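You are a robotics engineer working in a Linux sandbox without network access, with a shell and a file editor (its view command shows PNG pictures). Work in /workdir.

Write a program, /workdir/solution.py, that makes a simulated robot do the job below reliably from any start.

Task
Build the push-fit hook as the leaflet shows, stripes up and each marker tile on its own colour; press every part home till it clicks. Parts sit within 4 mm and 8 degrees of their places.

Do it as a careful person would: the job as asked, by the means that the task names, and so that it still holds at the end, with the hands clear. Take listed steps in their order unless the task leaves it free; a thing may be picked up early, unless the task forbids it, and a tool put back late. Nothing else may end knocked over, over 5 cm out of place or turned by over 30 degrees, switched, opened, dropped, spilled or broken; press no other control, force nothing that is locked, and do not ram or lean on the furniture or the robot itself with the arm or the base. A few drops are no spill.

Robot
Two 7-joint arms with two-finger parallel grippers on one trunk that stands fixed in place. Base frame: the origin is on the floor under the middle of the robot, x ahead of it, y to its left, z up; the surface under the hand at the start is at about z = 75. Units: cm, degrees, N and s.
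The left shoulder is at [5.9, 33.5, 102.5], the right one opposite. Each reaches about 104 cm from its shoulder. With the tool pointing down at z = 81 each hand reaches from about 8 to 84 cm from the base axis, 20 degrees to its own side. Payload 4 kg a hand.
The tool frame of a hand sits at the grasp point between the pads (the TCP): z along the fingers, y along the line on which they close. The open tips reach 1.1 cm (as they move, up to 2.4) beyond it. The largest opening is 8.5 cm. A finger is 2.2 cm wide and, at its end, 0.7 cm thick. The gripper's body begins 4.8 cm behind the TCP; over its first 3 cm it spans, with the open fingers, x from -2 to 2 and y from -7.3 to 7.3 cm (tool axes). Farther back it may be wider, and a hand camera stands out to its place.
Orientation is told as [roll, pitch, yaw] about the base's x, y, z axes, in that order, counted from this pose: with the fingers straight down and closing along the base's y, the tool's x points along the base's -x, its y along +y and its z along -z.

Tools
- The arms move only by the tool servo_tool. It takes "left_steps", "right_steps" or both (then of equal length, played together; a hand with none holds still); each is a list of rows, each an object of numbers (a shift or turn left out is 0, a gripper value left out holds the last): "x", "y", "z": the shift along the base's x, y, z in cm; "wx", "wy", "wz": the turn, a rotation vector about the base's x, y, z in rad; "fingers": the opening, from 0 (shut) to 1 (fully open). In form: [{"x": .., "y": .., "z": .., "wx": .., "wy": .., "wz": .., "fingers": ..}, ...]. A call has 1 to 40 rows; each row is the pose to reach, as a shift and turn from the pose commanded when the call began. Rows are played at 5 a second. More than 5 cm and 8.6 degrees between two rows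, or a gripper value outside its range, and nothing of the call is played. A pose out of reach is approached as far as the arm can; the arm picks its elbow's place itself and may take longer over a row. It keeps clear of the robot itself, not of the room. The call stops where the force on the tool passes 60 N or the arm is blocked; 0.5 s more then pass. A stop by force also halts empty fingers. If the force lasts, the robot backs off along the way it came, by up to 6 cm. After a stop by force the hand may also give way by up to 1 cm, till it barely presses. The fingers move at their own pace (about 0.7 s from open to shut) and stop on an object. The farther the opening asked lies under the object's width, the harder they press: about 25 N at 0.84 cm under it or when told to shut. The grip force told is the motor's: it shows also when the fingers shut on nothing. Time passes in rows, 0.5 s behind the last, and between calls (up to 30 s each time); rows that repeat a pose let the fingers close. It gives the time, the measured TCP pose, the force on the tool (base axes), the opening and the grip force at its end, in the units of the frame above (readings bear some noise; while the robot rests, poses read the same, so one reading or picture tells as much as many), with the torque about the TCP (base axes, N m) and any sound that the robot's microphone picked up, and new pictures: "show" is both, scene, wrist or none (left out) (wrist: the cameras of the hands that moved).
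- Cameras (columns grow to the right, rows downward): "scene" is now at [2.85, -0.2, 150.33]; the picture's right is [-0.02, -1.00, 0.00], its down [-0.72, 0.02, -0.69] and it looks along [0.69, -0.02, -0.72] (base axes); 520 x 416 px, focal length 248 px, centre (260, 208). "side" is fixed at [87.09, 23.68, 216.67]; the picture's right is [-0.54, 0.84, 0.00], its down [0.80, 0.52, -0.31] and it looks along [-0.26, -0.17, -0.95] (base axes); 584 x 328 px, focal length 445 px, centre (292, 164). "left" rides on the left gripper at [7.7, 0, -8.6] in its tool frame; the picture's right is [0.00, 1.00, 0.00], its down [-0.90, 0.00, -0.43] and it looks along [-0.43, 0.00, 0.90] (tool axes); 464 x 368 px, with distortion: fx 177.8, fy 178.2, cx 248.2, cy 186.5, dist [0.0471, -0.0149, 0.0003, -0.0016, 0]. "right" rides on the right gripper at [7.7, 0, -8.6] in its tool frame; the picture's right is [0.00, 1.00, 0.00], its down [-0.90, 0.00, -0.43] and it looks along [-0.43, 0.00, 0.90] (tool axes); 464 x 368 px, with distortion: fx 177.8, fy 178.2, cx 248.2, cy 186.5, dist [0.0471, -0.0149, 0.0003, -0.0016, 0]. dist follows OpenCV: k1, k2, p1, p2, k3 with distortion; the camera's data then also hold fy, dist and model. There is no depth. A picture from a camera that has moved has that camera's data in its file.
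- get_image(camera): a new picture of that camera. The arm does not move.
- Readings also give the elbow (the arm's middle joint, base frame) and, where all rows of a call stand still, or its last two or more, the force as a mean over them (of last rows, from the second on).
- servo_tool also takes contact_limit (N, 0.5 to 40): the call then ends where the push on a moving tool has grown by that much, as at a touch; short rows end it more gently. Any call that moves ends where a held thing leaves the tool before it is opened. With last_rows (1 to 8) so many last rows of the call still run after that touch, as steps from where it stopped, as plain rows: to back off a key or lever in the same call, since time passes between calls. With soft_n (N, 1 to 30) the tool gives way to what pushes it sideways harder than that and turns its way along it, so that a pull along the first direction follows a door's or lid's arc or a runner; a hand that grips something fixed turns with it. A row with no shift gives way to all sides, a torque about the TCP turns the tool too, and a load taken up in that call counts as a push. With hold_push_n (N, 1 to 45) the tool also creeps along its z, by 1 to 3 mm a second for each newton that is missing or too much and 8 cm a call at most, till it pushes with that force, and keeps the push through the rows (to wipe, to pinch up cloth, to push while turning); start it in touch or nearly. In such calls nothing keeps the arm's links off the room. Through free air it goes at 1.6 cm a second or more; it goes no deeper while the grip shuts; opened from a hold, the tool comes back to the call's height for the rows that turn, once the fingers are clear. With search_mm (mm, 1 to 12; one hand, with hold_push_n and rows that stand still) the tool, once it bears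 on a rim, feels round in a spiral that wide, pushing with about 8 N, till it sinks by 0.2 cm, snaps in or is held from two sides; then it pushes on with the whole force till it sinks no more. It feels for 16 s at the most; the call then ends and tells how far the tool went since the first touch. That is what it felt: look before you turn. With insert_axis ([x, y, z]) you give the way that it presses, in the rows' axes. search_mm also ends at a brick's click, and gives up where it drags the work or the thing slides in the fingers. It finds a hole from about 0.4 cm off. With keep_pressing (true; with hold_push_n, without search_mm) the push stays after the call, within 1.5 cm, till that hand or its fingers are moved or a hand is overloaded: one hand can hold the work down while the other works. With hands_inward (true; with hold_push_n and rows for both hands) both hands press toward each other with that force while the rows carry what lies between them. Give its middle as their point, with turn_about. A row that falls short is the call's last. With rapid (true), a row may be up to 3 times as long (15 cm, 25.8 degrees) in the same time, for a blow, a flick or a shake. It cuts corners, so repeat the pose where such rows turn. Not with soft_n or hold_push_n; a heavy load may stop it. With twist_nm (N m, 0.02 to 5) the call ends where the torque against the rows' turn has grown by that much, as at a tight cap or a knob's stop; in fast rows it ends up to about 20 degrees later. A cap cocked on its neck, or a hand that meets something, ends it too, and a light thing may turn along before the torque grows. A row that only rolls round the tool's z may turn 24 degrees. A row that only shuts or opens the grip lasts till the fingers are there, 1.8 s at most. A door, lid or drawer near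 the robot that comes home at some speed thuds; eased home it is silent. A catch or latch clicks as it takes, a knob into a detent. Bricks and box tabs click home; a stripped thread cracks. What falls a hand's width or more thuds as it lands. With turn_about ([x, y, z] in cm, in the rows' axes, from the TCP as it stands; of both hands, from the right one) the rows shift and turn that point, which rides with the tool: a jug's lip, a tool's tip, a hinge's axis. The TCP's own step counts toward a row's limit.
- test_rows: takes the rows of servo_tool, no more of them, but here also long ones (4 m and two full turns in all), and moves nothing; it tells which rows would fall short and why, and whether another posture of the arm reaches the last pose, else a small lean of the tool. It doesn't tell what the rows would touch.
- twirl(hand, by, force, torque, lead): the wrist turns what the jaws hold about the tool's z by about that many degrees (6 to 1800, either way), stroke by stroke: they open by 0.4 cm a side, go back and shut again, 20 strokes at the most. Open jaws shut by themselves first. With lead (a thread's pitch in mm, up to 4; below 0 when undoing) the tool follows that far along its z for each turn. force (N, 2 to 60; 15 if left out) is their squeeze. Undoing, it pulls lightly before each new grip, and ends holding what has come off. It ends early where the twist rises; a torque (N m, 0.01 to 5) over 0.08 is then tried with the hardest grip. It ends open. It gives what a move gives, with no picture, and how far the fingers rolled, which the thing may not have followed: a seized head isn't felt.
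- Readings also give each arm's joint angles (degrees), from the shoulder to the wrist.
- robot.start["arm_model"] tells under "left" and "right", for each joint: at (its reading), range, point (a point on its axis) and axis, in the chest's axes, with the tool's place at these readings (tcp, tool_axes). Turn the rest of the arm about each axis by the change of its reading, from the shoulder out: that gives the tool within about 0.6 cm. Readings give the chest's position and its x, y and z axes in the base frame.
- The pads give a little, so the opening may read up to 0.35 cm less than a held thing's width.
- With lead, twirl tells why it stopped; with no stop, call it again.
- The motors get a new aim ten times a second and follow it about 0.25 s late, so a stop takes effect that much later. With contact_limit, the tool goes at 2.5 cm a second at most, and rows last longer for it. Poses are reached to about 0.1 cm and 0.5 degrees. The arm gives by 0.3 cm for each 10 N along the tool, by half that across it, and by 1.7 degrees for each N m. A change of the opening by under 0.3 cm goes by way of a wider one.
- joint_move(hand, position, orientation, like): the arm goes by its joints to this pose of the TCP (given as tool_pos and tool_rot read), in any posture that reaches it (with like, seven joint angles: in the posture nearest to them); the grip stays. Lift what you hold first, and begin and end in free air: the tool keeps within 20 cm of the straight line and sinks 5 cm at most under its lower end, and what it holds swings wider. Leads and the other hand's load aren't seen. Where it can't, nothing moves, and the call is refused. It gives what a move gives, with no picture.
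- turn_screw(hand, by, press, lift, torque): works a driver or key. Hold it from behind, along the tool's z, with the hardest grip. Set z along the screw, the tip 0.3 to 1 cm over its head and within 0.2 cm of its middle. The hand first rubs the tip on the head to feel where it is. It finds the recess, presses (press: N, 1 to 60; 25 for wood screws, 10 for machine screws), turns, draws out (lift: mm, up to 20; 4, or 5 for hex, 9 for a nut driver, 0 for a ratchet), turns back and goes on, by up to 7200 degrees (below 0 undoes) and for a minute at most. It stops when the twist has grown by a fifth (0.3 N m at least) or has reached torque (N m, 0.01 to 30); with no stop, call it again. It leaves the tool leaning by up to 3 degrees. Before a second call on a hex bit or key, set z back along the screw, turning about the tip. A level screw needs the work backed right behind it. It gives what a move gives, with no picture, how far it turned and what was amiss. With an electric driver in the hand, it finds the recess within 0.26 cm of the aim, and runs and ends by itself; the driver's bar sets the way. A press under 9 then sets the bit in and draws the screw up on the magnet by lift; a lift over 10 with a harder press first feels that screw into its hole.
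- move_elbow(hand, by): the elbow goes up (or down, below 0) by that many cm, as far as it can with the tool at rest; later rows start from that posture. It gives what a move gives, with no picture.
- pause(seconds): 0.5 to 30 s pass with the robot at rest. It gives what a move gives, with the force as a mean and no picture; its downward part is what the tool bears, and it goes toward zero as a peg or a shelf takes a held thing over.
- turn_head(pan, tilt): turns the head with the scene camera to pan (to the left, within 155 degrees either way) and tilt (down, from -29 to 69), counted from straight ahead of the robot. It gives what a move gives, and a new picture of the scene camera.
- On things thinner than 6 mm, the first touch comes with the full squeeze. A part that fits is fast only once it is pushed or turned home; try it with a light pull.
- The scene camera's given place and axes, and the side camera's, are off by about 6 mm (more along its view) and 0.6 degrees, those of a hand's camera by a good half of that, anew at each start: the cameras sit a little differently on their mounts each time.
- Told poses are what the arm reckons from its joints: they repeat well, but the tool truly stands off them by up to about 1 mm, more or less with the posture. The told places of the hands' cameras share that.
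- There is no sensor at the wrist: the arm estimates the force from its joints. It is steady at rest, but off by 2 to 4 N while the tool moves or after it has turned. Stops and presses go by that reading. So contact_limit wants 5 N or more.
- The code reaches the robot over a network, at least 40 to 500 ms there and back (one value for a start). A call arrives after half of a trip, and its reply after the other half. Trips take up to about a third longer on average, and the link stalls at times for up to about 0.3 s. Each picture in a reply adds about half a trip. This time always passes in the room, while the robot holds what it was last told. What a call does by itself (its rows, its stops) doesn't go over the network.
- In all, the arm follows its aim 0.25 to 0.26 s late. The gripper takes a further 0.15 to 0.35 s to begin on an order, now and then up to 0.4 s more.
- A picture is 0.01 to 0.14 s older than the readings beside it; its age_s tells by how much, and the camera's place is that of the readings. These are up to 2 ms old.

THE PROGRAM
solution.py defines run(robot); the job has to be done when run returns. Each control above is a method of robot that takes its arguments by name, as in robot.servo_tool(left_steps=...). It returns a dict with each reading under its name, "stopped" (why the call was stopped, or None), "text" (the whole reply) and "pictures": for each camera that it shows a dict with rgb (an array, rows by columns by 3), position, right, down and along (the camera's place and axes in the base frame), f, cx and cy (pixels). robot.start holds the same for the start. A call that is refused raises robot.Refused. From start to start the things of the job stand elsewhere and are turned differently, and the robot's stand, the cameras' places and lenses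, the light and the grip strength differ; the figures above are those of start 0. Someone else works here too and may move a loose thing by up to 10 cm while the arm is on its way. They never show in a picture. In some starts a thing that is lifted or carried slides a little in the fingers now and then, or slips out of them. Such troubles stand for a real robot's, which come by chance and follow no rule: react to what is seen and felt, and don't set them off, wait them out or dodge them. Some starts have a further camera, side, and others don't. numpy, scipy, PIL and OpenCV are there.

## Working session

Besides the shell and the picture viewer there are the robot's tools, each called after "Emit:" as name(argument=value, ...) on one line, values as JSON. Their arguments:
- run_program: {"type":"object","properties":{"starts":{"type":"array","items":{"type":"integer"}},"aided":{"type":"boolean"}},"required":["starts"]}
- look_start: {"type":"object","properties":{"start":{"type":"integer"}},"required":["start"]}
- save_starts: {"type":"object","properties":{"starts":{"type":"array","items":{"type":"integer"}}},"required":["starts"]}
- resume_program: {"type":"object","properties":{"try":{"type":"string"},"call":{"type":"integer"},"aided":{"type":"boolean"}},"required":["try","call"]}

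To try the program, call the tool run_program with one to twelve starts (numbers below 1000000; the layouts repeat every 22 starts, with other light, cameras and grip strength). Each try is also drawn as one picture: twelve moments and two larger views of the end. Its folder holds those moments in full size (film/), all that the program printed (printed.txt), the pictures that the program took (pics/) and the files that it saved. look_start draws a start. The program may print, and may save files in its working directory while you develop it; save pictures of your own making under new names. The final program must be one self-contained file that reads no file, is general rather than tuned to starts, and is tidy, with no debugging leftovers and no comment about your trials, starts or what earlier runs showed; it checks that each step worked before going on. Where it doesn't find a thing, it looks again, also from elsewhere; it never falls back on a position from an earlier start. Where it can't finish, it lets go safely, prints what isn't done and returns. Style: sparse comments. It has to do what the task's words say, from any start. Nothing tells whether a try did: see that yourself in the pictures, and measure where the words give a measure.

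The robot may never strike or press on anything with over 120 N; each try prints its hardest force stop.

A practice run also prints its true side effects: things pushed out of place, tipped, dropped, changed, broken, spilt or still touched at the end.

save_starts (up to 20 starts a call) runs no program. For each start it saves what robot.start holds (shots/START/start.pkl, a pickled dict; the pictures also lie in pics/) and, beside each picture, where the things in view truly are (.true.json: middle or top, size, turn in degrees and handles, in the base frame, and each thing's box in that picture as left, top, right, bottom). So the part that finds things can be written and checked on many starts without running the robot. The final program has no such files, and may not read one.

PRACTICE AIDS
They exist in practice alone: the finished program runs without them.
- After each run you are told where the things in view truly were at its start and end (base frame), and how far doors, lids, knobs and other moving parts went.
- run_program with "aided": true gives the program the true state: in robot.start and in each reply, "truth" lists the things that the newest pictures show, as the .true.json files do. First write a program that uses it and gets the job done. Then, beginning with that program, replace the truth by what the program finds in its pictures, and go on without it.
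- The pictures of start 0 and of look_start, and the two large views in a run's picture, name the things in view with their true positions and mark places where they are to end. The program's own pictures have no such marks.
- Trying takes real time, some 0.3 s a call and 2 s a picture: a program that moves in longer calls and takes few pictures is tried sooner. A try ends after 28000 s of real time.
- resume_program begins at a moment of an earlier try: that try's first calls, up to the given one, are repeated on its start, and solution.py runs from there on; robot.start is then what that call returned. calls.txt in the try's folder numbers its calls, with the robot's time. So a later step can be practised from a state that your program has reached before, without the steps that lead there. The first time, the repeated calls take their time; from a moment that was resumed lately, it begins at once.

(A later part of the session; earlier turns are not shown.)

```bash
cd /workdir; cat src/a_geom.py src/b_kit.py
```

```text
"""Builds the push-fit hook flat on the table: one hand holds the work, the other slides each part home."""
import contextlib
import copy
import itertools

import cv2
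import numpy as np
from scipy import ndimage
from scipy.spatial import cKDTree
from scipy.spatial.transform import Rotation

TABLE = 75.0
HANDS = ("left", "right")
SIDE = {"left": 1, "right": -1}
OTHER = {"left": "right", "right": "left"}
X, Y, Z = np.eye(3)


class Setback(Exception):
    """A step did not work out."""


# ---------------------------------------------------------------- poses (4 x 4, cm and degrees)

def shift(x=0.0, y=0.0, z=0.0):
    T = np.eye(4)
    T[:3, 3] = x, y, z
    return T


def spin(rotvec):
    T = np.eye(4)
    T[:3, :3] = cv2.Rodrigues(np.array(rotvec, float))[0]
    return T


def turn(axis, degrees):
    return spin(axis * np.radians(degrees))


def inv(T):
    return np.linalg.inv(T)


def apply(T, points):
    return points @ T[:3, :3].T + T[:3, 3]


def unit(v):
    return v / np.maximum(np.linalg.norm(v, axis=-1, keepdims=True), 1e-9)


def wrap(degrees):
    return (degrees + 180) % 360 - 180


def heading(T):
    return np.degrees(np.arctan2(-T[0, 1], T[1, 1]))


def rotvec_between(A, B):
    return Rotation.from_matrix(B[:3, :3] @ A[:3, :3].T).as_rotvec()


def apart(A, B):
    return np.linalg.norm(A[:3, 3] - B[:3, 3]), np.degrees(np.linalg.norm(rotvec_between(A, B)))


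def flat_pose(x, y, z, yaw):
    return shift(x, y, z) @ turn(Z, yaw)


TOOL_DOWN = turn(Y, 180)


def hand_pose(position, yaw=0.0, pitch=0.0):
    return flat_pose(*position, yaw) @ turn(Y, pitch) @ TOOL_DOWN


def at_height(T, z):
    return shift(z=z - T[2, 3]) @ T


def tilt_of(T):
    return np.degrees(np.arccos(np.clip(T[2, 2], -1, 1)))


def blend(A, B, share):
    T = spin(share * rotvec_between(A, B)) @ A
    T[:3, 3] = A[:3, 3] + share * (B[:3, 3] - A[:3, 3])
    return T

# ---------------------------------------------------------------- the kit and the leaflet's hook

HALF = 1.4
PLUG = 2.0
PEG = 1.2
MARKER_CELL = 0.275
TRAY_FLOOR = 0.4
HUES = {"red": (-3, 13), "orange": (23, 10), "yellow": (47, 11), "green": (138, 24),
        "teal": (184, 15), "blue": (221, 16), "purple": (262, 20)}
COLOURS = list(HUES) + ["white", "grey", "black", "slate", "print", "any"]


class Shape:
    """A rigid body as convex solids, coloured surface samples, edge samples and places to pinch it."""

    def __init__(self, colour, middle=(0, 0, 0), attitudes=(np.eye(4),)):
        self.colour, self.middle = colour, np.array(middle, float)
        self.attitudes = list(attitudes)  # the ways in which it can lie, the upright one first
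        self.marker = None
        self.solids = []
        self.pinches = []               # frame with y along the closing line, width, cost
        self.skin = np.zeros((0, 8))    # point, normal, area, colour
        self.edges = np.zeros((0, 14))  # point, tangent, two face normals, bevel, weight as a crease

    def add_edge(self, a, b, n1, n2, bevel=0.0, crease=1.0):
        n = int(np.ceil(np.linalg.norm(b - a) / 0.3))
        points = a + np.outer((np.arange(n) + 1) / (n + 1), b - a)
        rest = np.tile(np.r_[unit(b - a), n1, n2, bevel, crease], (n, 1))
        self.edges = np.vstack([self.edges, np.c_[points, rest]])

    def add_face(self, corner, u, v, normal, colour, pitch, planes):
        nu, nv = (int(np.ceil(np.linalg.norm(w) / pitch)) for w in (u, v))
        i, j = np.mgrid[:nu, :nv].reshape(2, -1) + 0.5
        points = corner + np.outer(i / nu, u) + np.outer(j / nv, v)
        points = points[outside(planes, points) < 1e-6]
        rest = np.r_[normal, np.linalg.norm(np.cross(u, v)) / (nu * nv), COLOURS.index(colour)]
        self.skin = np.vstack([self.skin, np.c_[points, np.tile(rest, (len(points), 1))]])

    def prism(self, outline, z0, z1, colour, bevel=0.04, pitch=0.2):
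        foot = np.c_[outline, np.full(len(outline), z0)]
        sides = np.roll(foot, -1, 0) - foot
        normals, up = unit(np.cross(sides, Z)), Z * (z1 - z0)
        planes = np.vstack([np.c_[normals, -(normals * foot).sum(1)], [0, 0, 1, -z1], [0, 0, -1, z0]])
        self.solids.append((planes, np.vstack([foot, foot + up])))
        for i, (a, side, n) in enumerate(zip(foot, sides, normals)):
            self.add_face(a, side, up, n, colour, pitch, planes)
            self.add_edge(a, a + side, n, -Z, bevel, 0.4)
            self.add_edge(a + up, a + up + side, n, Z, bevel, 0.4)
            self.add_edge(a, a + up, n, normals[i - 1], bevel, 0.3 * (len(foot) == 4))
        size = np.ptp(foot, axis=0)
        self.add_face(foot.min(0), X * size, Y * size, -Z, colour, pitch, planes)
        self.add_face(foot.min(0) + up, X * size, Y * size, Z, colour, pitch, planes)
        return self

    def decal(self, outline, T, colour):
        """Paints a convex outline, given in the xy plane of T, on the surface."""
        corners, normal = apply(T, np.c_[outline, np.zeros(len(outline))]), T[:3, 2]
        inside = (abs((self.skin[:, :3] - corners[0]) @ normal) < 0.1) & (self.skin[:, 3:6] @ normal > 0.9)
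        for a, b in zip(corners, np.roll(corners, -1, 0)):
            inside &= (self.skin[:, :3] - a) @ np.cross(normal, b - a) > 0
            self.add_edge(a, b, normal, normal, 0.0, 0.4 if colour == "any" else 1.0)
        self.skin[inside, 7] = COLOURS.index(colour)
        return self

    def attach(self, other, T):
        def moved(rows, vectors):
            turned = [rows[:, 3 * k:3 * k + 3] @ T[:3, :3].T for k in range(1, vectors + 1)]
            return np.hstack([apply(T, rows[:, :3]), *turned, rows[:, 3 * vectors + 3:]])
        self.solids += other.solids_at(T)
        self.pinches += [(T @ frame, width, cost) for frame, width, cost in other.pinches]
        self.skin = np.vstack([self.skin, moved(other.skin, 1)])
        self.edges = np.vstack([self.edges, moved(other.edges, 3)])

    def solids_at(self, T):
        back = inv(T)
        return [(planes @ back, apply(T, corners)) for planes, corners in self.solids]

    @property
    def corners(self):
        return np.vstack([corners for _, corners in self.solids])

    @property
    def size(self):
        return np.ptp(self.corners, axis=0).max()

    @property
    def balance_point(self):
        return np.average(self.skin[:, :3], axis=0, weights=self.skin[:, 6])

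    @property
    def points(self):
        return np.vstack([self.corners, self.edges[::2, :3], self.skin[::17, :3]])


def outside(planes, points):
    """How far the points lie outside a convex solid; negative within it."""
    return (points @ planes[:, :3].T + planes[:, 3]).max(-1)


def block(T, low, high):
    planes = np.r_[np.c_[np.eye(3), -np.array(high)], np.c_[-np.eye(3), low]]
    return planes @ inv(T), apply(T, np.array(list(itertools.product(*zip(low, high))), float))


def rectangle(x0, x1, y0=-HALF, y1=HALF):
    return np.array([[x0, y0], [x1, y0], [x1, y1], [x0, y1]], float)


def square(half):
    return rectangle(-half, half, -half, half)


def circle(x, radius, n=16):
    a = np.arange(n) * 2 * np.pi / n
    return np.c_[x + radius * np.cos(a), radius * np.sin(a)]


ON_END = turn(Y, -90)
BAR_ATTITUDES = [turn(X, angle) for angle in (0, 90, -90, 180)] + [ON_END]


def pinches_along(x0, x1):
    stations = np.linspace(x0, x1, 1 + round(x0 - x1))
    return [(shift(x) @ turn(X, roll), 2 * HALF, 0.0) for x in stations for roll in (0, 90)]


# A bar's frame lies on its axis at the root of the plug, x along the plug and z up.
def bar(length, colour, paint=None, bevel=0.04):
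    shape = Shape(colour, ((PLUG - length) / 2, 0, 0), BAR_ATTITUDES)
    shape.pinches = pinches_along(-1.5, 1.5 - length) if length >= 3 else pinches_along(-1.35, -1.35)
    if length + PLUG < 7:
        shape.pinches.append((flat_pose((PLUG - length) / 2, 0.35, 0, 90), length + PLUG, 4.0))
    shape.prism(rectangle(-length, 0), -HALF, HALF, paint or colour, bevel)
    shape.prism(rectangle(0, PLUG - 0.03, -1.06, 1.06), -1.06, 1.06, "grey", 0.15)
    return shape.decal(circle(1.0, 0.28, 8), shift(z=1.1), "any")


def with_socket(shape, seat):
    return shape.decal(square(1.14), seat @ turn(Y, -90), "any")


def with_boss(shape, x):
    shape.attitudes += [turn(Y, angle) @ turn(X, 180) for angle in (-30, 30)] + [turn(X, 210)]
    shape.prism(circle(x, 0.91), HALF, 2 * HALF, shape.colour)
    return shape.decal(circle(x, 0.47, 12), shift(z=2 * HALF), "any")


# Each of these gives a shape and the seat of the next part in the chain.
def tube(length, colour):
    shape = bar(length, colour, "white").decal(rectangle(0.2 - length, -0.2, -0.5, 0.5), shift(z=HALF + 0.02), colour)
    return with_socket(shape, shift(-length)), shift(-length)


def tee(colour):
    return with_socket(with_boss(bar(4.6, colour), -1.2), shift(-4.6)), shift(-4.6)


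def elbow(colour, boss):
    shape = bar(4.4, colour).prism(rectangle(-4.4, -1.6, HALF, 3.6), -HALF, HALF, colour)
    seam = (abs(shape.edges[:, 1] - HALF) < 0.01) & (shape.edges[:, 0] < -1.59)
    shape.edges, shape.middle[1] = shape.edges[~seam], 1.1
    shape.pinches = [(shift(-0.2), 2 * HALF, 0.3), (shift(-3.4, 1.1), 5.0, 0.3),
                     (flat_pose(-3.0, 2.8, 0, 90), 2 * HALF, 0.3), (shift(-1.3) @ turn(X, 90), 2 * HALF, 0.0),
                     (shift(-0.5) @ turn(X, 90), 2 * HALF, 0.3), (shift(-3.0, 2.5) @ turn(X, 90), 2 * HALF, 0.3)]
    seat = flat_pose(-3.0, 3.6, 0, -90)
    return with_socket(with_boss(shape, -3.0) if boss else shape, seat), seat


def handle():
    shape = Shape("black", (-5, 0, 0), BAR_ATTITUDES)
    shape.pinches = pinches_along(-1.5, -8.5)
    shape.prism(rectangle(-7.8, 0), -HALF, HALF, "black").prism(rectangle(-10, -7.8), -HALF, HALF, "white")
    for x in np.linspace(-2.9, -7.1, 5):
        shape.decal(rectangle(x - 0.2, x + 0.2, -1.1, 1.1), shift(z=HALF + 0.02), "grey")
    return with_socket(with_socket(shape, turn(Z, 180)), shift(-10)), shift(-10)


# A tile's frame lies in the middle of its plate, with the peg along -z.
def tile(colour, marker):
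    shape = Shape(colour, (0, 0, -0.6), [turn(X, angle) for angle in (0, 24, 48, 90, 180)])
    shape.marker = np.array([int(bit) for bit in marker.replace(" ", "")])
    shape.pinches = [(flat_pose(0, 0, z, yaw), 2 * HALF, cost) for yaw in (0, 90) for z, cost in ((0, 0.0), (-0.8, 2.0))]
    shape.prism(square(HALF), -0.6, 0.6, colour, 0.08).prism(circle(0, 0.4, 12), -0.6 - PEG, -0.6, "grey")
    return shape.decal(square(1.07), shift(z=0.61), "any").decal(square(3 * MARKER_CELL), shift(z=0.61), "print")


HANDLE, TIP, CAP = "handle", "orange tip", "grey cap"
CHAIN = {HANDLE: handle(), "orange tube": tube(9.5, "orange"), "red tee": tee("red"),
         "purple tube": tube(7.5, "purple"), "green elbow": elbow("green", True), "teal tube": tube(5.5, "teal"),
         "blue tee": tee("blue"), "black elbow": elbow("black", False), "yellow tube": tube(4.0, "yellow"),
         TIP: (bar(3.0, "orange", bevel=0.4), shift())}
# Each tile's host, its boss there, and its marker as the leaflet shows it from above.
TILES = {"blue tile": ("blue tee", -1.2, "0011 0100 1110 0111"),
         "green tile": ("green elbow", -3.0, "0010 0101 1011 1011"),
         "red tile": ("red tee", -1.2, "0011 1100 0100 1111")}


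def lay_out_kit():
    """Each part's shape, place in the handle's frame and host, in the leaflet's order."""
    shapes, places, hosts, seat = {}, {}, dict(zip(list(CHAIN)[1:], CHAIN)), shift()
    for name, (shape, onward) in CHAIN.items():
        shapes[name], places[name], seat = shape, seat, seat @ onward
    shapes[CAP], places[CAP], hosts[CAP] = bar(1.8, "grey", bevel=0.4), turn(Z, 180), HANDLE
    for name, (host, x, marker) in TILES.items():
        shapes[name], hosts[name] = tile(shapes[host].colour, marker), host
        places[name] = shift(*apply(places[host], np.array([x, 0, 2 * HALF + 0.6])))
    return shapes, places, hosts


def assembly(names):
    """The shape of joined parts, in the frame of the first."""
    whole, back = copy.deepcopy(SHAPES[names[0]]), inv(PLACES[names[0]])
    joints = np.array([(back @ T)[:3, 3] for T in PLACES.values()])
    for name in names[1:]:
        whole.attach(SHAPES[name], back @ PLACES[name])
    if len(names) > 1:
        whole.attitudes = [np.eye(4)]
        # A pad that overlaps a joint can prise it open.
        whole.pinches = [(frame, width, cost) for frame, width, cost in whole.pinches
                         if abs(frame[2, 1]) < 0.5 and np.linalg.norm(joints - frame[:3, 3], axis=1).min() > 1.45]
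    return whole


SHAPES, PLACES, HOSTS = lay_out_kit()
TRAY = Shape("slate").prism(rectangle(-12, 12, -10.5, 10.5), 0, 1.3, "slate", 0.1, 1.0)
TRAY_RIM = np.vstack([TRAY.edges[TRAY.edges[:, 2] > 1.2][::2, :3] * scale for scale in (1, [0.96, 0.955, 1])])
TRAY_RINGS = np.vstack([np.c_[circle(-9.2, 0.9, 8) + [0, y], np.full(8, 1.8)] for y in (-6, 0, 6)])
```

```bash
cd /workdir && cat src/c_view.py src/d_find.py
```

```text
# ---------------------------------------------------------------- pictures and pose fitting

LENS = np.array([7.7, 0.0, -8.6])


def finger_reach(width):
    return 2.43 - 5.7 * (1 - np.sqrt(1 - ((width / 2 - 0.55) / 5.7) ** 2))


def hand_solids(T, width, play=0.0):
    """Fingers (with room to open by the play), linkages, palm, body, side box, camera and wrist of a hand."""
    inner, w, tip = width / 2, width / 2 + play, finger_reach(width)
    solids = []
    for S in (T, T @ turn(Z, 180)):
        link = S @ shift(0, 1.27, -8.3) @ turn(X, -np.degrees(np.arcsin((w - 0.55) / 5.7)) - 12)
        solids += [block(S, (-1.1, inner, tip - 1.0), (1.1, w + 0.8, tip)),
                   block(S, (-1.1, inner, tip - 3.9), (1.1, w + 1.35, tip - 1.0)),
                   block(link, (-1.95, -0.7, 0), (1.95, 0.7, 6.3)),
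                   block(S, (-1.4, inner + 0.6, tip - 6.5), (1.4, w + 2.9, tip - 3.9)),
                   block(S, (-1.4, 3.0, -9.3), (1.4, 6.2 + w / 4, tip - 6.5))]
    return solids + [block(T, (-3.0, -3.8, -9.6), (3.0, 3.8, -6.6)),
                     block(T, (-3.8, -3.8, -20.0), (3.8, 3.8, -9.6)),
                     block(T, (-5.6, -2.2, -12.0), (-3.0, 2.2, -7.8)),
                     block(T @ shift(*LENS) @ turn(Y, -25.5), (-4.5, -1.6, -2.6), (1.4, 1.6, -0.2)),
                     block(T, (3.5, -4.6, -17.0), (8.3, 4.6, -13.5))]


def ramp(x, zero, one):
    return np.clip((x - zero) / (one - zero), 0, 1)


def sample(image, uv, border=cv2.BORDER_REPLICATE):
    maps = uv.astype(np.float32).reshape(-1, uv.shape[-2], 2)
    if not maps.size:
        return np.zeros(uv.shape[:-1] + image.shape[2:], np.float32)
    return cv2.remap(image, maps, None, cv2.INTER_LINEAR, borderMode=border).reshape(uv.shape[:-1] + image.shape[2:])


class View:
    """A hand camera's picture. The mount correction is shared by all pictures of that camera."""

    def __init__(self, picture, mount, hands):
        self.told = shift(*picture["position"])
        self.told[:3, :3] = np.c_[picture["right"], picture["down"], picture["along"]]
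        self.mount, self.hands = mount, hands
        self.focal = np.array([picture["f"], picture.get("fy", picture["f"])])
        self.centre = np.array([picture["cx"], picture["cy"]])
        self.dist = np.array(picture.get("dist", np.zeros(5)), float)
        rgb = cv2.GaussianBlur(np.asarray(picture["rgb"], np.float32), (0, 0), 0.6)
        self.size = np.array(rgb.shape[1::-1])
        self.rgb = rgb / self.table_colour(rgb)
        self.likeness_cache = None

    @staticmethod
    def table_colour(rgb):
        pixels = rgb[:rgb.shape[0] * 2 // 3:3, ::3].reshape(-1, 3)
        level = pixels.min(1)
        return np.median(pixels[level > 0.8 * np.percentile(level, 93)], axis=0) + 1e-3

    @property
    def pose(self):
        return self.told @ self.mount

    @property
    def likeness(self):
        """For each of COLOURS, how much each pixel looks like it, from 0 to 1."""
        if self.likeness_cache is None:
            hue, saturation, value = cv2.split(cv2.cvtColor(self.rgb, cv2.COLOR_RGB2HSV))
            smooth = cv2.GaussianBlur(self.rgb, (0, 0), 1.0)
            bluish = (smooth[..., 2] - smooth[..., 0]) / (smooth[..., 2] + 0.03)
            chroma = saturation * value
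            vivid = ramp(saturation, 0.1, 0.2) * ramp(chroma, 0.05, 0.11)
            vivid *= ramp(chroma / (cv2.dilate(chroma, np.ones((5, 5))) + 1e-3), 0.25, 0.5)
            maps = {name: vivid * ramp(abs(wrap(hue - middle)), 1.4 * width, 0.8 * width)
                    for name, (middle, width) in HUES.items()}
            maps["blue"] *= np.maximum(ramp(saturation, 0.3, 0.42), ramp(chroma, 0.17, 0.22))
            plain = ramp(chroma, 0.3, 0.18)
            neutral = ramp(bluish * np.minimum(value / 0.3, 1), 0.19, 0.15)
            maps["white"] = plain * ramp(value, 0.35, 0.55) * ramp(bluish, 0.14, 0.08)
            grey = plain * neutral * ramp(value, 0.15, 0.35) * ramp(value, 1.0, 0.85) * ramp(bluish, 0.03, 0.08)
            black = ramp(chroma, 0.13, 0.08) * neutral * ramp(value, 0.52, 0.36)
            maps["grey"], maps["black"] = np.maximum(grey, 0.7 * black), np.maximum(black, 0.6 * grey)
            maps["slate"] = plain * ramp(value, 0.15, 0.25) * ramp(bluish, 0.14, 0.18)
            maps["print"] = plain
            maps["any"] = np.full_like(value, 0.5)
            self.likeness_cache = np.stack([maps[name] for name in COLOURS]).astype(np.float32)
        return self.likeness_cache

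    def project(self, points):
        """Pixel positions; points behind the camera or far outside the picture go off it."""
        local = apply(inv(self.pose), points)
        depth = np.maximum(local[..., 2], 1e-3)
        x, y = np.clip(local[..., 0] / depth, -1.6, 1.6), np.clip(local[..., 1] / depth, -1.3, 1.3)
        k1, k2, p1, p2, k3 = self.dist
        r2 = x * x + y * y
        radial = 1 + r2 * (k1 + r2 * (k2 + r2 * k3))
        bent = np.stack([x * radial + 2 * p1 * x * y + p2 * (r2 + 2 * x * x),
                         y * radial + 2 * p2 * x * y + p1 * (r2 + 2 * y * y)], -1)
        return bent * self.focal + self.centre

    def rays(self, uv):
        K = np.array([[self.focal[0], 0, self.centre[0]], [0, self.focal[1], self.centre[1]], [0, 0, 1]])
        flat = cv2.undistortPoints(uv.reshape(-1, 1, 2).astype(float), K, self.dist)[:, 0]
        return unit(np.c_[flat, np.ones(len(flat))]) @ self.pose[:3, :3].T

    def open_pixels(self, others=()):
        """1 where neither a hand nor one of the other solids is in the way."""
        v, u = np.mgrid[1:self.size[1]:3, 1:self.size[0]:3]
        seen = self.sees(self.pose[:3, 3] + 90 * self.rays(np.dstack([u, v])), others=others)
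        return cv2.resize(seen.reshape(u.shape).astype(np.float32), tuple(map(int, self.size)))

    def sees(self, points, own=(), others=()):
        uv = self.project(points)
        seen = ((uv > 3) & (uv < self.size - 4)).all(-1)
        eye = self.pose[:3, 3]
        rays = unit(points - eye)
        for solids, margin in ((own, -0.03), (others, 0.1), (self.hands, 0.2)):
            for planes, corners in solids:
                middle = corners.mean(0) - eye
                radius = np.linalg.norm(corners[0] - eye - middle) + 1.0
                near = np.flatnonzero(seen & (middle @ middle - (rays @ middle) ** 2 < radius ** 2))
                if len(near):
                    seen[near] = ~crosses(planes, margin, points[near], eye + rays[near])
        return seen


def crosses(planes, margin, starts, ends):
    """Whether each segment passes through a convex solid grown by the margin."""
    a, b = (p @ planes[:, :3].T + planes[:, 3] - margin for p in (starts, ends))
    t = a / np.where(abs(a - b) < 1e-9, 1e-9, a - b)
    enters, leaves = np.where(a > 0, t, 0).max(1), np.where(b > 0, t, 1).min(1)
    return ~((a > 0) & (b > 0)).any(1) & (enters < leaves)


def visible_edges(view, shape, T, others):
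    """Points, tangents and weights, in the shape's frame, of the edges that a view shows."""
    points, tangents, n1, n2 = (shape.edges[:, k:k + 3] for k in (0, 3, 6, 9))
    bevel, crease = shape.edges[:, 12:13], shape.edges[:, 13]
    to_eye = unit(apply(inv(T), view.pose[:3, 3]) - points)
    facing = np.sort(np.c_[(n1 * to_eye).sum(1), (n2 * to_eye).sum(1)], axis=1)
    outline = facing[:, 0] < 0
    weights = np.where(outline, 1.0, crease * ramp(facing[:, 0], 0.1, 0.3)) * (facing[:, 1] > 0)
    # Contact shadows blur the edges that lie on the ground.
    weights *= 0.3 + 0.7 * ramp(apply(T, points)[:, 2] - TABLE, 0.5, 1.0)
    across = unit(np.cross(tangents, to_eye))
    across *= np.sign((across * (n1 + n2)).sum(1, keepdims=True))
    inset = (n1 + n2) / (1 + (n1 * n2).sum(1, keepdims=True))
    rounded = points + bevel * (np.where(outline[:, None], across, unit(n1 + n2)) - inset)
    keep = np.flatnonzero(weights > 0)
    keep = keep[view.sees(apply(T, points[keep]), shape.solids_at(T), others)]
    return rounded[keep], tangents[keep], weights[keep]


def edge_offsets(view, points, tangents, span):
    """Pixels from each edge point to the picture's edge, that edge's clarity, and pixels per cm of motion."""
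    uv = view.project(points)
    jacobian = np.stack([(view.project(points + 0.01 * axis) - uv) / 0.01 for axis in (X, Y, Z)], -1)
    along = unit(np.einsum("nij,nj->ni", jacobian, tangents))
    normal = along[:, ::-1] * [1, -1]
    steps = np.arange(-span - 1, span + 1.01, 0.5)
    line = uv[:, None] + steps[:, None] * normal[:, None]
    profile = sum(sample(view.rgb, line + k * along[:, None]) for k in (-1, 0, 1)) / 3
    slope = np.linalg.norm(profile[:, 2:] - profile[:, :-2], axis=-1)
    before, here, after, steps = slope[:, :-2], slope[:, 1:-1], slope[:, 2:], steps[2:-2]
    merit = (here >= before) * (here > after) * here / (here + 0.08) * np.exp(-(steps / span) ** 2)
    best = np.arange(len(points)), merit.argmax(1)
    bend = np.minimum(before[best] - 2 * here[best] + after[best], -1e-6)
    offsets = steps[best[1]] + np.clip(0.25 * (before[best] - after[best]) / bend, -0.25, 0.25)
    clarity = ramp(here[best], 0.012, 0.05) * (merit[best] > 0)
    return offsets, clarity, np.einsum("ni,nij->nj", normal, jacobian)


def freedom(shifts, turns, frame=np.eye(4)):
    """A prior's information matrix from the play (cm, degrees) along and about a frame's axes."""
    axes = np.kron(np.eye(2), frame[:3, :3])
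    return axes @ np.diag(np.r_[shifts, np.radians(turns)] ** -2.0) @ axes.T


RESTING = freedom((1, 1, 0.002), (0.02, 0.02, 20))
GRIPPED = freedom((1, 1, 0.002), (0.02, 0.02, 0.15))
JOINED = freedom((0.07, 0.07, 0.002), (0.02, 0.02, 0.05))
LOOSE = freedom((1, 1, 0.5), (20, 20, 20))
SPANS = (7, 6, 5, 4, 3, 2, 1.5, 1.5)  # how far edges are sought in each round, in pixels


def fit(bodies, views, spans=SPANS, calibrate=False):
    """Draws bodies (shape, pose, prior, occluders) onto the pictures' edges; gives their poses and edge support.

    With calibrate, the mount that the views share is corrected too.
    """
    poses = [body[1] for body in bodies]
    n = 6 * len(bodies) + 6
    prior, moved = np.zeros((n, n)), np.zeros(n)
    for i, body in enumerate(bodies):
        prior[6 * i:6 * i + 6, 6 * i:6 * i + 6] = body[2]
    prior[-6:, -6:] = freedom((0.4, 0.4, 0.6), (0.4, 0.4, 0.4))
    edges = {}
    for step, span in enumerate(spans):
        H, g = prior.copy(), -prior @ moved
        found, expected = np.zeros(len(bodies)), np.full(len(bodies), 3.0)
        for (i, (shape, _, _, others)), view in itertools.product(enumerate(bodies), views):
            T, camera = poses[i], view.pose
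            if step % 3 == 0:
                edges[i, view] = visible_edges(view, shape, T, others)
            points, tangents, weights = edges[i, view]
            if not len(points):
                continue
            points = apply(T, points)
            offsets, clarity, pull = edge_offsets(view, points, tangents @ T[:3, :3].T, span)
            J = np.zeros((len(points), n))
            J[:, 6 * i:6 * i + 6] = np.c_[pull, np.cross(points - apply(T, shape.middle), pull)]
            if calibrate:
                J[:, -6:] = -np.c_[pull @ camera[:3, :3], np.cross(points - camera[:3, 3], pull) @ camera[:3, :3]]
            w = weights * clarity / (1 + (4.3 * offsets / span ** 2) ** 2) ** 2
            H += J.T @ (J * w[:, None])
            g += J.T @ (w * offsets)
            found[i] += (weights * clarity * np.exp(-(offsets / 1.1) ** 2)).sum()
            expected[i] += weights.sum()
        change = np.linalg.solve(H, g)
        moved += change
        for i, (shape, *_) in enumerate(bodies):
            middle, twist = apply(poses[i], shape.middle), change[6 * i:6 * i + 6]
            poses[i] = shift(*middle + twist[:3]) @ spin(twist[3:]) @ shift(*-middle) @ poses[i]
        if calibrate:
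            views[0].mount[:] = views[0].mount @ shift(*change[-6:-3]) @ spin(change[-3:])
    return poses, found / expected


def facing_skin(view, shape, T, stride):
    """Points, pixel areas and colours of the surface samples that the shape turns to a view."""
    skin, eye = shape.skin[::stride], apply(inv(T), view.pose[:3, 3])
    skin = skin[((eye - skin[:, :3]) * skin[:, 3:6]).sum(1) > 0]
    for planes, _ in shape.solids:
        skin = skin[~crosses(planes, -0.03, skin[:, :3], eye[None])]
    to_eye = eye - skin[:, :3]
    areas = stride * skin[:, 6] * (unit(to_eye) * skin[:, 3:6]).sum(1) * view.focal.prod() / (to_eye ** 2).sum(1)
    return apply(T, skin[:, :3]), areas, skin[:, 7].astype(int)


def look_up(maps, colours, uv):
    u, v = (np.clip(np.rint(uv[..., k]), 0, maps.shape[2 - k] - 1).astype(int) for k in (0, 1))
    return maps[colours, v, u]


# ---------------------------------------------------------------- finding things

CELL = 0.5
GRID = np.stack(np.meshgrid(np.arange(22, 100, CELL), np.arange(-85, 85, CELL), [TABLE], indexing="ij"), -1)[:, :, 0]
LEAFLET_LEAN = 30.4
# What a pixel counts for a pose if it has the expected colour, and against it if not.
EVIDENCE = {"white": (0.15, 0.6), "grey": (0.5, 0.5), "print": (0.3, 1.0), "any": (0.0, 0.0)}


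def disc(radius):
    size = 2 * int(radius / CELL) + 1
    return cv2.getStructuringElement(cv2.MORPH_ELLIPSE, (size, size))


def from_above(views, maps, height, others=()):
    """The mean of the views' maps on the table grid, and each view's share in it."""
    points = GRID + height * Z
    total, shares = 0, []
    for view, values in zip(views, maps):
        uv, to_eye = view.project(points), view.pose[:3, 3] - points
        nearness = 1000 * unit(to_eye)[..., 2] ** 2 / (to_eye ** 2).sum(-1)
        shares.append(sample(view.open_pixels(others), uv, cv2.BORDER_CONSTANT) * nearness)
        total = total + shares[-1] * sample(values, uv)
    return total / (sum(shares) + 0.02), np.array(shares)


def colour_maps(views, colour):
    return [view.likeness[COLOURS.index(colour)] for view in views]


def peaks(values, count, spacing):
    values = values.copy()
    for _ in range(count):
        index = np.unravel_index(values.argmax(), values.shape)
        yield index, values[index]
        values[np.linalg.norm(GRID - GRID[index], axis=-1) < spacing] = -np.inf


def bare_table(views):
    maps = [ramp(view.rgb.min(-1), 0.55, 0.7) * white for view, white in zip(views, colour_maps(views, "white"))]
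    return from_above(views, maps, 0.0)[0]


def find_trays(views):
    slate, table = from_above(views, colour_maps(views, "slate"), 0.8)[0], bare_table(views)
    window = np.moveaxis(np.mgrid[-38:39, -38:39, 1:2], 0, -1)[:, :, 0] * CELL
    yaws, scores = range(0, 180, 2), []
    for yaw in yaws:
        beyond = outside(TRAY.solids_at(turn(Z, yaw))[0][0], window)
        inner, ring = beyond < 0, (beyond > 0) & (beyond < 2)
        scores.append(cv2.filter2D(slate - table, -1, inner / inner.sum()) + cv2.filter2D(table, -1, ring / ring.sum()))
    scores = np.array(scores)
    return [flat_pose(*GRID[i, j], yaws[scores[:, i, j].argmax()])
            for (i, j), score in peaks(scores.max(0), 2, 20) if score > 0.8]


def find_leaflet(views):
    """The pose of the middle of the leaflet's foot and its half width, from print seen in stereo."""
    sift, features, points = cv2.SIFT_create(contrastThreshold=0.02), [], []
    for view in views:
        grey = np.clip(view.rgb.mean(-1) * 220, 0, 255).astype(np.uint8)
        keys, codes = sift.detectAndCompute(grey, (view.open_pixels() > 0.9).astype(np.uint8))
        if len(keys) > 2:
            features.append((view.pose[:3, 3], view.rays(np.array([key.pt for key in keys])), codes))
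    for (a, rays_a, codes_a), (b, rays_b, codes_b) in itertools.combinations(features, 2):
        for match, second in cv2.BFMatcher().knnMatch(codes_a, codes_b, 2):
            if match.distance < 0.8 * second.distance:
                ra, rb = rays_a[match.queryIdx], rays_b[match.trainIdx]
                s, t = np.linalg.lstsq(np.c_[ra, -rb], b - a, rcond=None)[0]
                if 10 < s < 80 and ra @ rb < 0.99 and np.linalg.norm(a + s * ra - b - t * rb) < 0.4:
                    points.append(a + s * ra)
    points = np.reshape([p for p in points if TABLE + 3 < p[2] < TABLE + 27], (-1, 3))
    best, found = 14, None
    for yaw in range(-45, 46):
        local = apply(turn(Z, -yaw), points)
        foot = local[:, 0] - (local[:, 2] - TABLE) * np.tan(np.radians(LEAFLET_LEAN))
        agree = abs(foot[local[:, 2] > TABLE + 6, None] - foot) < 0.7
        votes = (agree & (local[:, 2] > TABLE + 6)).sum(1)
        if len(votes) and votes.max() > best:
            best, on_it = votes.max(), agree[votes.argmax()]
            across = local[on_it, 1]
            across = across[abs(across - np.median(across)) < 32]
            middle = turn(Z, yaw) @ shift(np.median(foot[on_it]), (across.min() + across.max()) / 2, TABLE)
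            found = middle, max(22.0, 42 - np.ptp(across) / 2)
    return found


def floor_at(xy, trays):
    in_tray = any(outside(TRAY.solids_at(tray)[0][0], np.r_[xy[:2], TABLE + 0.6]) < 0 for tray in trays)
    return TABLE + TRAY_FLOOR * in_tray


def resting_pose(shape, attitude, xy, trays=()):
    """The pose with that attitude and its middle above xy, raised off the table or tray as the attitude is."""
    T = shift(*xy[:2]) @ attitude @ shift(*-shape.middle)
    return shift(z=floor_at(xy, trays) + attitude[2, 3] - apply(T, shape.corners)[:, 2].min()) @ T


def lying(T):
    """A bar's pose, levelled onto the table."""
    return flat_pose(*T[:2, 3], TABLE + HALF, heading(T))


def likely_poses(shape, ways, views, around, trays, others):
    """For each attitude, the few poses near a point whose colours match best."""
    gain, loss = np.array([EVIDENCE.get(c, (1.0, 1.0)) for c in COLOURS], np.float32).T[..., None, None]
    evidence = [(ndimage.uniform_filter(view.likeness, (1, 3, 3)) * (gain + loss) - loss) * view.open_pixels(others)
                for view in views]
    radius = np.clip(0.45 * shape.size, 3, 5)
    steps = np.arange(-radius, radius + 0.01, 0.3)
    spots = np.array([(around[0] + dx, around[1] + dy, TABLE + 2) for dx in steps for dy in steps])
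    centre = np.r_[around[:2], TABLE + 2]
    slides = [view.project(spots) - view.project(centre) for view in views]
    stride, found = len(shape.skin) // 350 | 1, []
    for attitude in ways:
        square_on = shape.marker is not None and abs(attitude[2, 2]) > 0.99
        ranked = []
        for yaw in range(0, 90 if square_on else 360, 10):
            T, scores = resting_pose(shape, turn(Z, yaw) @ attitude, centre, trays), 0
            for view, maps, slide in zip(views, evidence, slides):
                points, areas, colours = facing_skin(view, shape, T, stride)
                scores = scores + look_up(maps, colours, view.project(points) + slide[:, None]) @ areas
            ranked.append((scores.max(), yaw, scores.argmax()))
        for _ in range(1 if square_on else 4):
            score, yaw, spot = max(ranked)
            found.append((score, resting_pose(shape, turn(Z, yaw) @ attitude, spots[spot], trays)))
            ranked = [entry for entry in ranked if abs(wrap(entry[1] - yaw)) > 45]
    found.sort(key=lambda entry: -entry[0])
    return [T for score, T in found[:10] if score >= found[0][0] - 0.6 * abs(found[0][0]) - 20]


def colour_match(shape, T, views, others):
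    matched, area = 0.0, 15.0
    for view in views:
        points, areas, colours = facing_skin(view, shape, T, len(shape.skin) // 1500 | 1)
        areas = areas * view.sees(points, others=others) * (colours != COLOURS.index("any"))
        areas *= np.where(colours == COLOURS.index("white"), 0.3, 1.0)
        matched += look_up(view.likeness, colours, view.project(points)) @ areas
        area += areas.sum()
    return matched / area


FAIR_FIT, GOOD_FIT, SURE_FIT = 0.3, 0.4, 0.63
LEANING = [turn(X, tilt) @ turn(Z, yaw) for tilt, step in ((25, 60), (55, 30), (90, 30), (125, 30), (155, 60))
           for yaw in range(0, 360, step)]


def refine(shape, T, views, others, prior=RESTING, spans=SPANS):
    """The quality, from 0 to 1, and the pose of the best fit near a pose."""
    (T,), (support,) = fit([(shape, T, prior, others)], views, spans)
    return support * colour_match(shape, T, views, others), T


def try_pose(shape, seed, views, others, *options):
    """Like refine, but a fit that lies within another part is worthless."""
    quality, T = refine(shape, seed, views, others, *options)
    body = apply(T, shape.solids[0][1])
    core = np.vstack([body.mean(0) + share * (body - body.mean(0)) for share in (0.2, 0.6)])
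    return quality * ramp(sum((outside(planes, core) < -0.25).mean() for planes, _ in others), 0.2, 0.02), T


def best_of(entries):
    return max(entries, key=lambda entry: entry[0], default=(0.0, None))


def polish(shape, fits, views, others):
    """More fits around the best ones: ribs and inner edges can catch a fit one step off."""
    more = []
    for _, T in sorted(fits, key=lambda entry: -entry[0])[:2]:
        middle = apply(T, shape.middle)
        seeds = [shift(*middle) @ turn(Z, angle) @ shift(*-middle) @ T for angle in (-8, 8)]
        seeds += [T @ shift(step) for step in (-0.8, 0.8) if abs(T[2, 0]) < 0.01]
        more += [try_pose(shape, seed, views, others) for seed in seeds]
    return fits + more


def find_near(shape, views, around, trays, others):
    """The best fit of a part that lies by itself near a point."""
    ways, fits = shape.attitudes, []
    for group in ([ways[:1], ways[1:]] if shape.marker is None else [ways]):
        if group and best_of(fits)[0] < SURE_FIT:
            seeds = likely_poses(shape, group, views, around, trays, others)
            found = polish(shape, [try_pose(shape, T, views, others) for T in seeds], views, others)
            fits += [(quality - 0.02 * (tilt_of(T) > 5), T) for quality, T in found]
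    return best_of(fits)


def find_closely(shape, views, around, trays, others):
    """The best fit of a part near a point, also if it leans on something or lies on top of it."""
    def freely(seed):
        quality, T = try_pose(shape, seed, views, others, LOOSE, np.geomspace(9, 1.5, 14))
        return quality - 0.04, T

    fits = [find_near(shape, views, around, trays, others)]
    loose = freely(fits[0][1])
    if apart(loose[1], fits[0][1])[1] > 4 or abs(loose[1][2, 3] - fits[0][1][2, 3]) > 0.35:
        fits.append(loose)
    for group in ([shift(z=2 * HALF) @ way for way in shape.attitudes], LEANING):
        if best_of(fits)[0] < SURE_FIT and len(shape.attitudes) > 1:
            fits += map(freely, likely_poses(shape, group, views, around, trays, others))
    return best_of(fits)


def blobs_of(values, size):
    """The map without its lines and areas that are longer than the size."""
    n, lines = int(size / CELL) | 1, []
    for angle in np.radians(range(0, 180, 15)):
        tip = np.rint((n // 2) * np.array([np.cos(angle), np.sin(angle)])).astype(int)
        line = cv2.line(np.zeros((n, n), np.uint8), (n // 2 - tip).tolist(), (n // 2 + tip).tolist(), 1)
        lines.append(cv2.morphologyEx(cv2.dilate(values, disc(0.5)), cv2.MORPH_OPEN, line))
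    return ndimage.gaussian_filter(np.maximum(values - np.max(lines, axis=0), 0), 1.0 / CELL)


def sightings(shape, cue, views, area, trays, others, view_count=3):
    """Fits of a part to the blobs of a colour within an area of the table grid, the best first."""
    halos = [(planes - [0, 0, 0, 0.5], corners) for planes, corners in others]
    values, shares = from_above(views, colour_maps(views, cue), 2.9 if shape.marker is None else 2.0, halos)
    blobs, fits = blobs_of(values, min(shape.size, 11 if cue == shape.colour else PLUG) + 4) * area, []
    for (i, j), strength in peaks(blobs, 5, 3.5):
        nearest = [views[k] for k in np.argsort(-shares[:, i, j])[:view_count] if shares[k, i, j] > 0]
        if nearest and strength > max(0.01, 0.15 * blobs.max()) and best_of(fits)[0] < SURE_FIT:
            quality, T = find_near(shape, nearest, GRID[i, j], trays, others)
            fits.append((quality, T if quality > FAIR_FIT else resting_pose(shape, np.eye(4), GRID[i, j])))
    return sorted(fits, key=lambda entry: -entry[0])


def read_marker(shape, T, views, others=()):
    """The tile's pose turned by the quarter turns that its marker shows, or None if it is illegible."""
    cells = np.array([(MARKER_CELL * (col - 1.5), MARKER_CELL * (1.5 - row), 0.62) for row in range(4) for col in range(4)])
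    options = [T @ turn(Z, 90 * k) for k in range(4)]
    best = (0.7, None)
    for view in views:
        if unit(view.pose[:3, 3] - T[:3, 3]) @ T[:3, 2] > 0.4 and view.sees(apply(T, cells), others=others).all():
            for option in options:
                seen = sample(view.rgb, view.project(apply(option, cells))).mean(-1)
                match = unit(seen - seen.mean()) @ unit(shape.marker - shape.marker.mean())
                best = max(best, (match, option), key=lambda entry: entry[0])
    return best[1]


def read_button(shape, T, views):
    """A plain bar's pose, rolled so that its top is the face of the plug that bears the metal button."""
    patch = np.c_[np.vstack([circle(1.0, radius, 8) for radius in (0.1, 0.25, 0.42)]), np.full(24, 1.1)]
    without_shading = np.eye(24) - patch @ np.linalg.pinv(patch)

    def contrast(option):
        points = apply(option, patch)
        seen = [sample(view.rgb, view.project(points)).mean(-1) for view in views
                if unit(view.pose[:3, 3] - points[0]) @ option[:3, 2] > 0.3 and view.sees(points, shape.solids_at(T)).all()]
        return max(((without_shading @ levels).std() / levels.mean() for levels in seen), default=0.055 + 0.01 * option[2, 2])

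    return max((T @ turn(X, roll) for roll in (0, 90, 180, 270)), key=contrast)


def with_marker_cells(shape):
    """A copy of a tile with the edges between its marker's cells, which show from close by."""
    shape, cells = copy.copy(shape), np.pad(shape.marker.reshape(4, 4), 1)
    for row, col in itertools.product(range(5), repeat=2):
        corner = np.array([MARKER_CELL * (col - 2), MARKER_CELL * (2 - row), 0.61])
        for neighbour, along in ((cells[row, col + 1], Y), (cells[row + 1, col], -X)):
            if neighbour != cells[row, col]:
                shape.add_edge(corner, corner + MARKER_CELL * along, Z, Z)
    return shape
```

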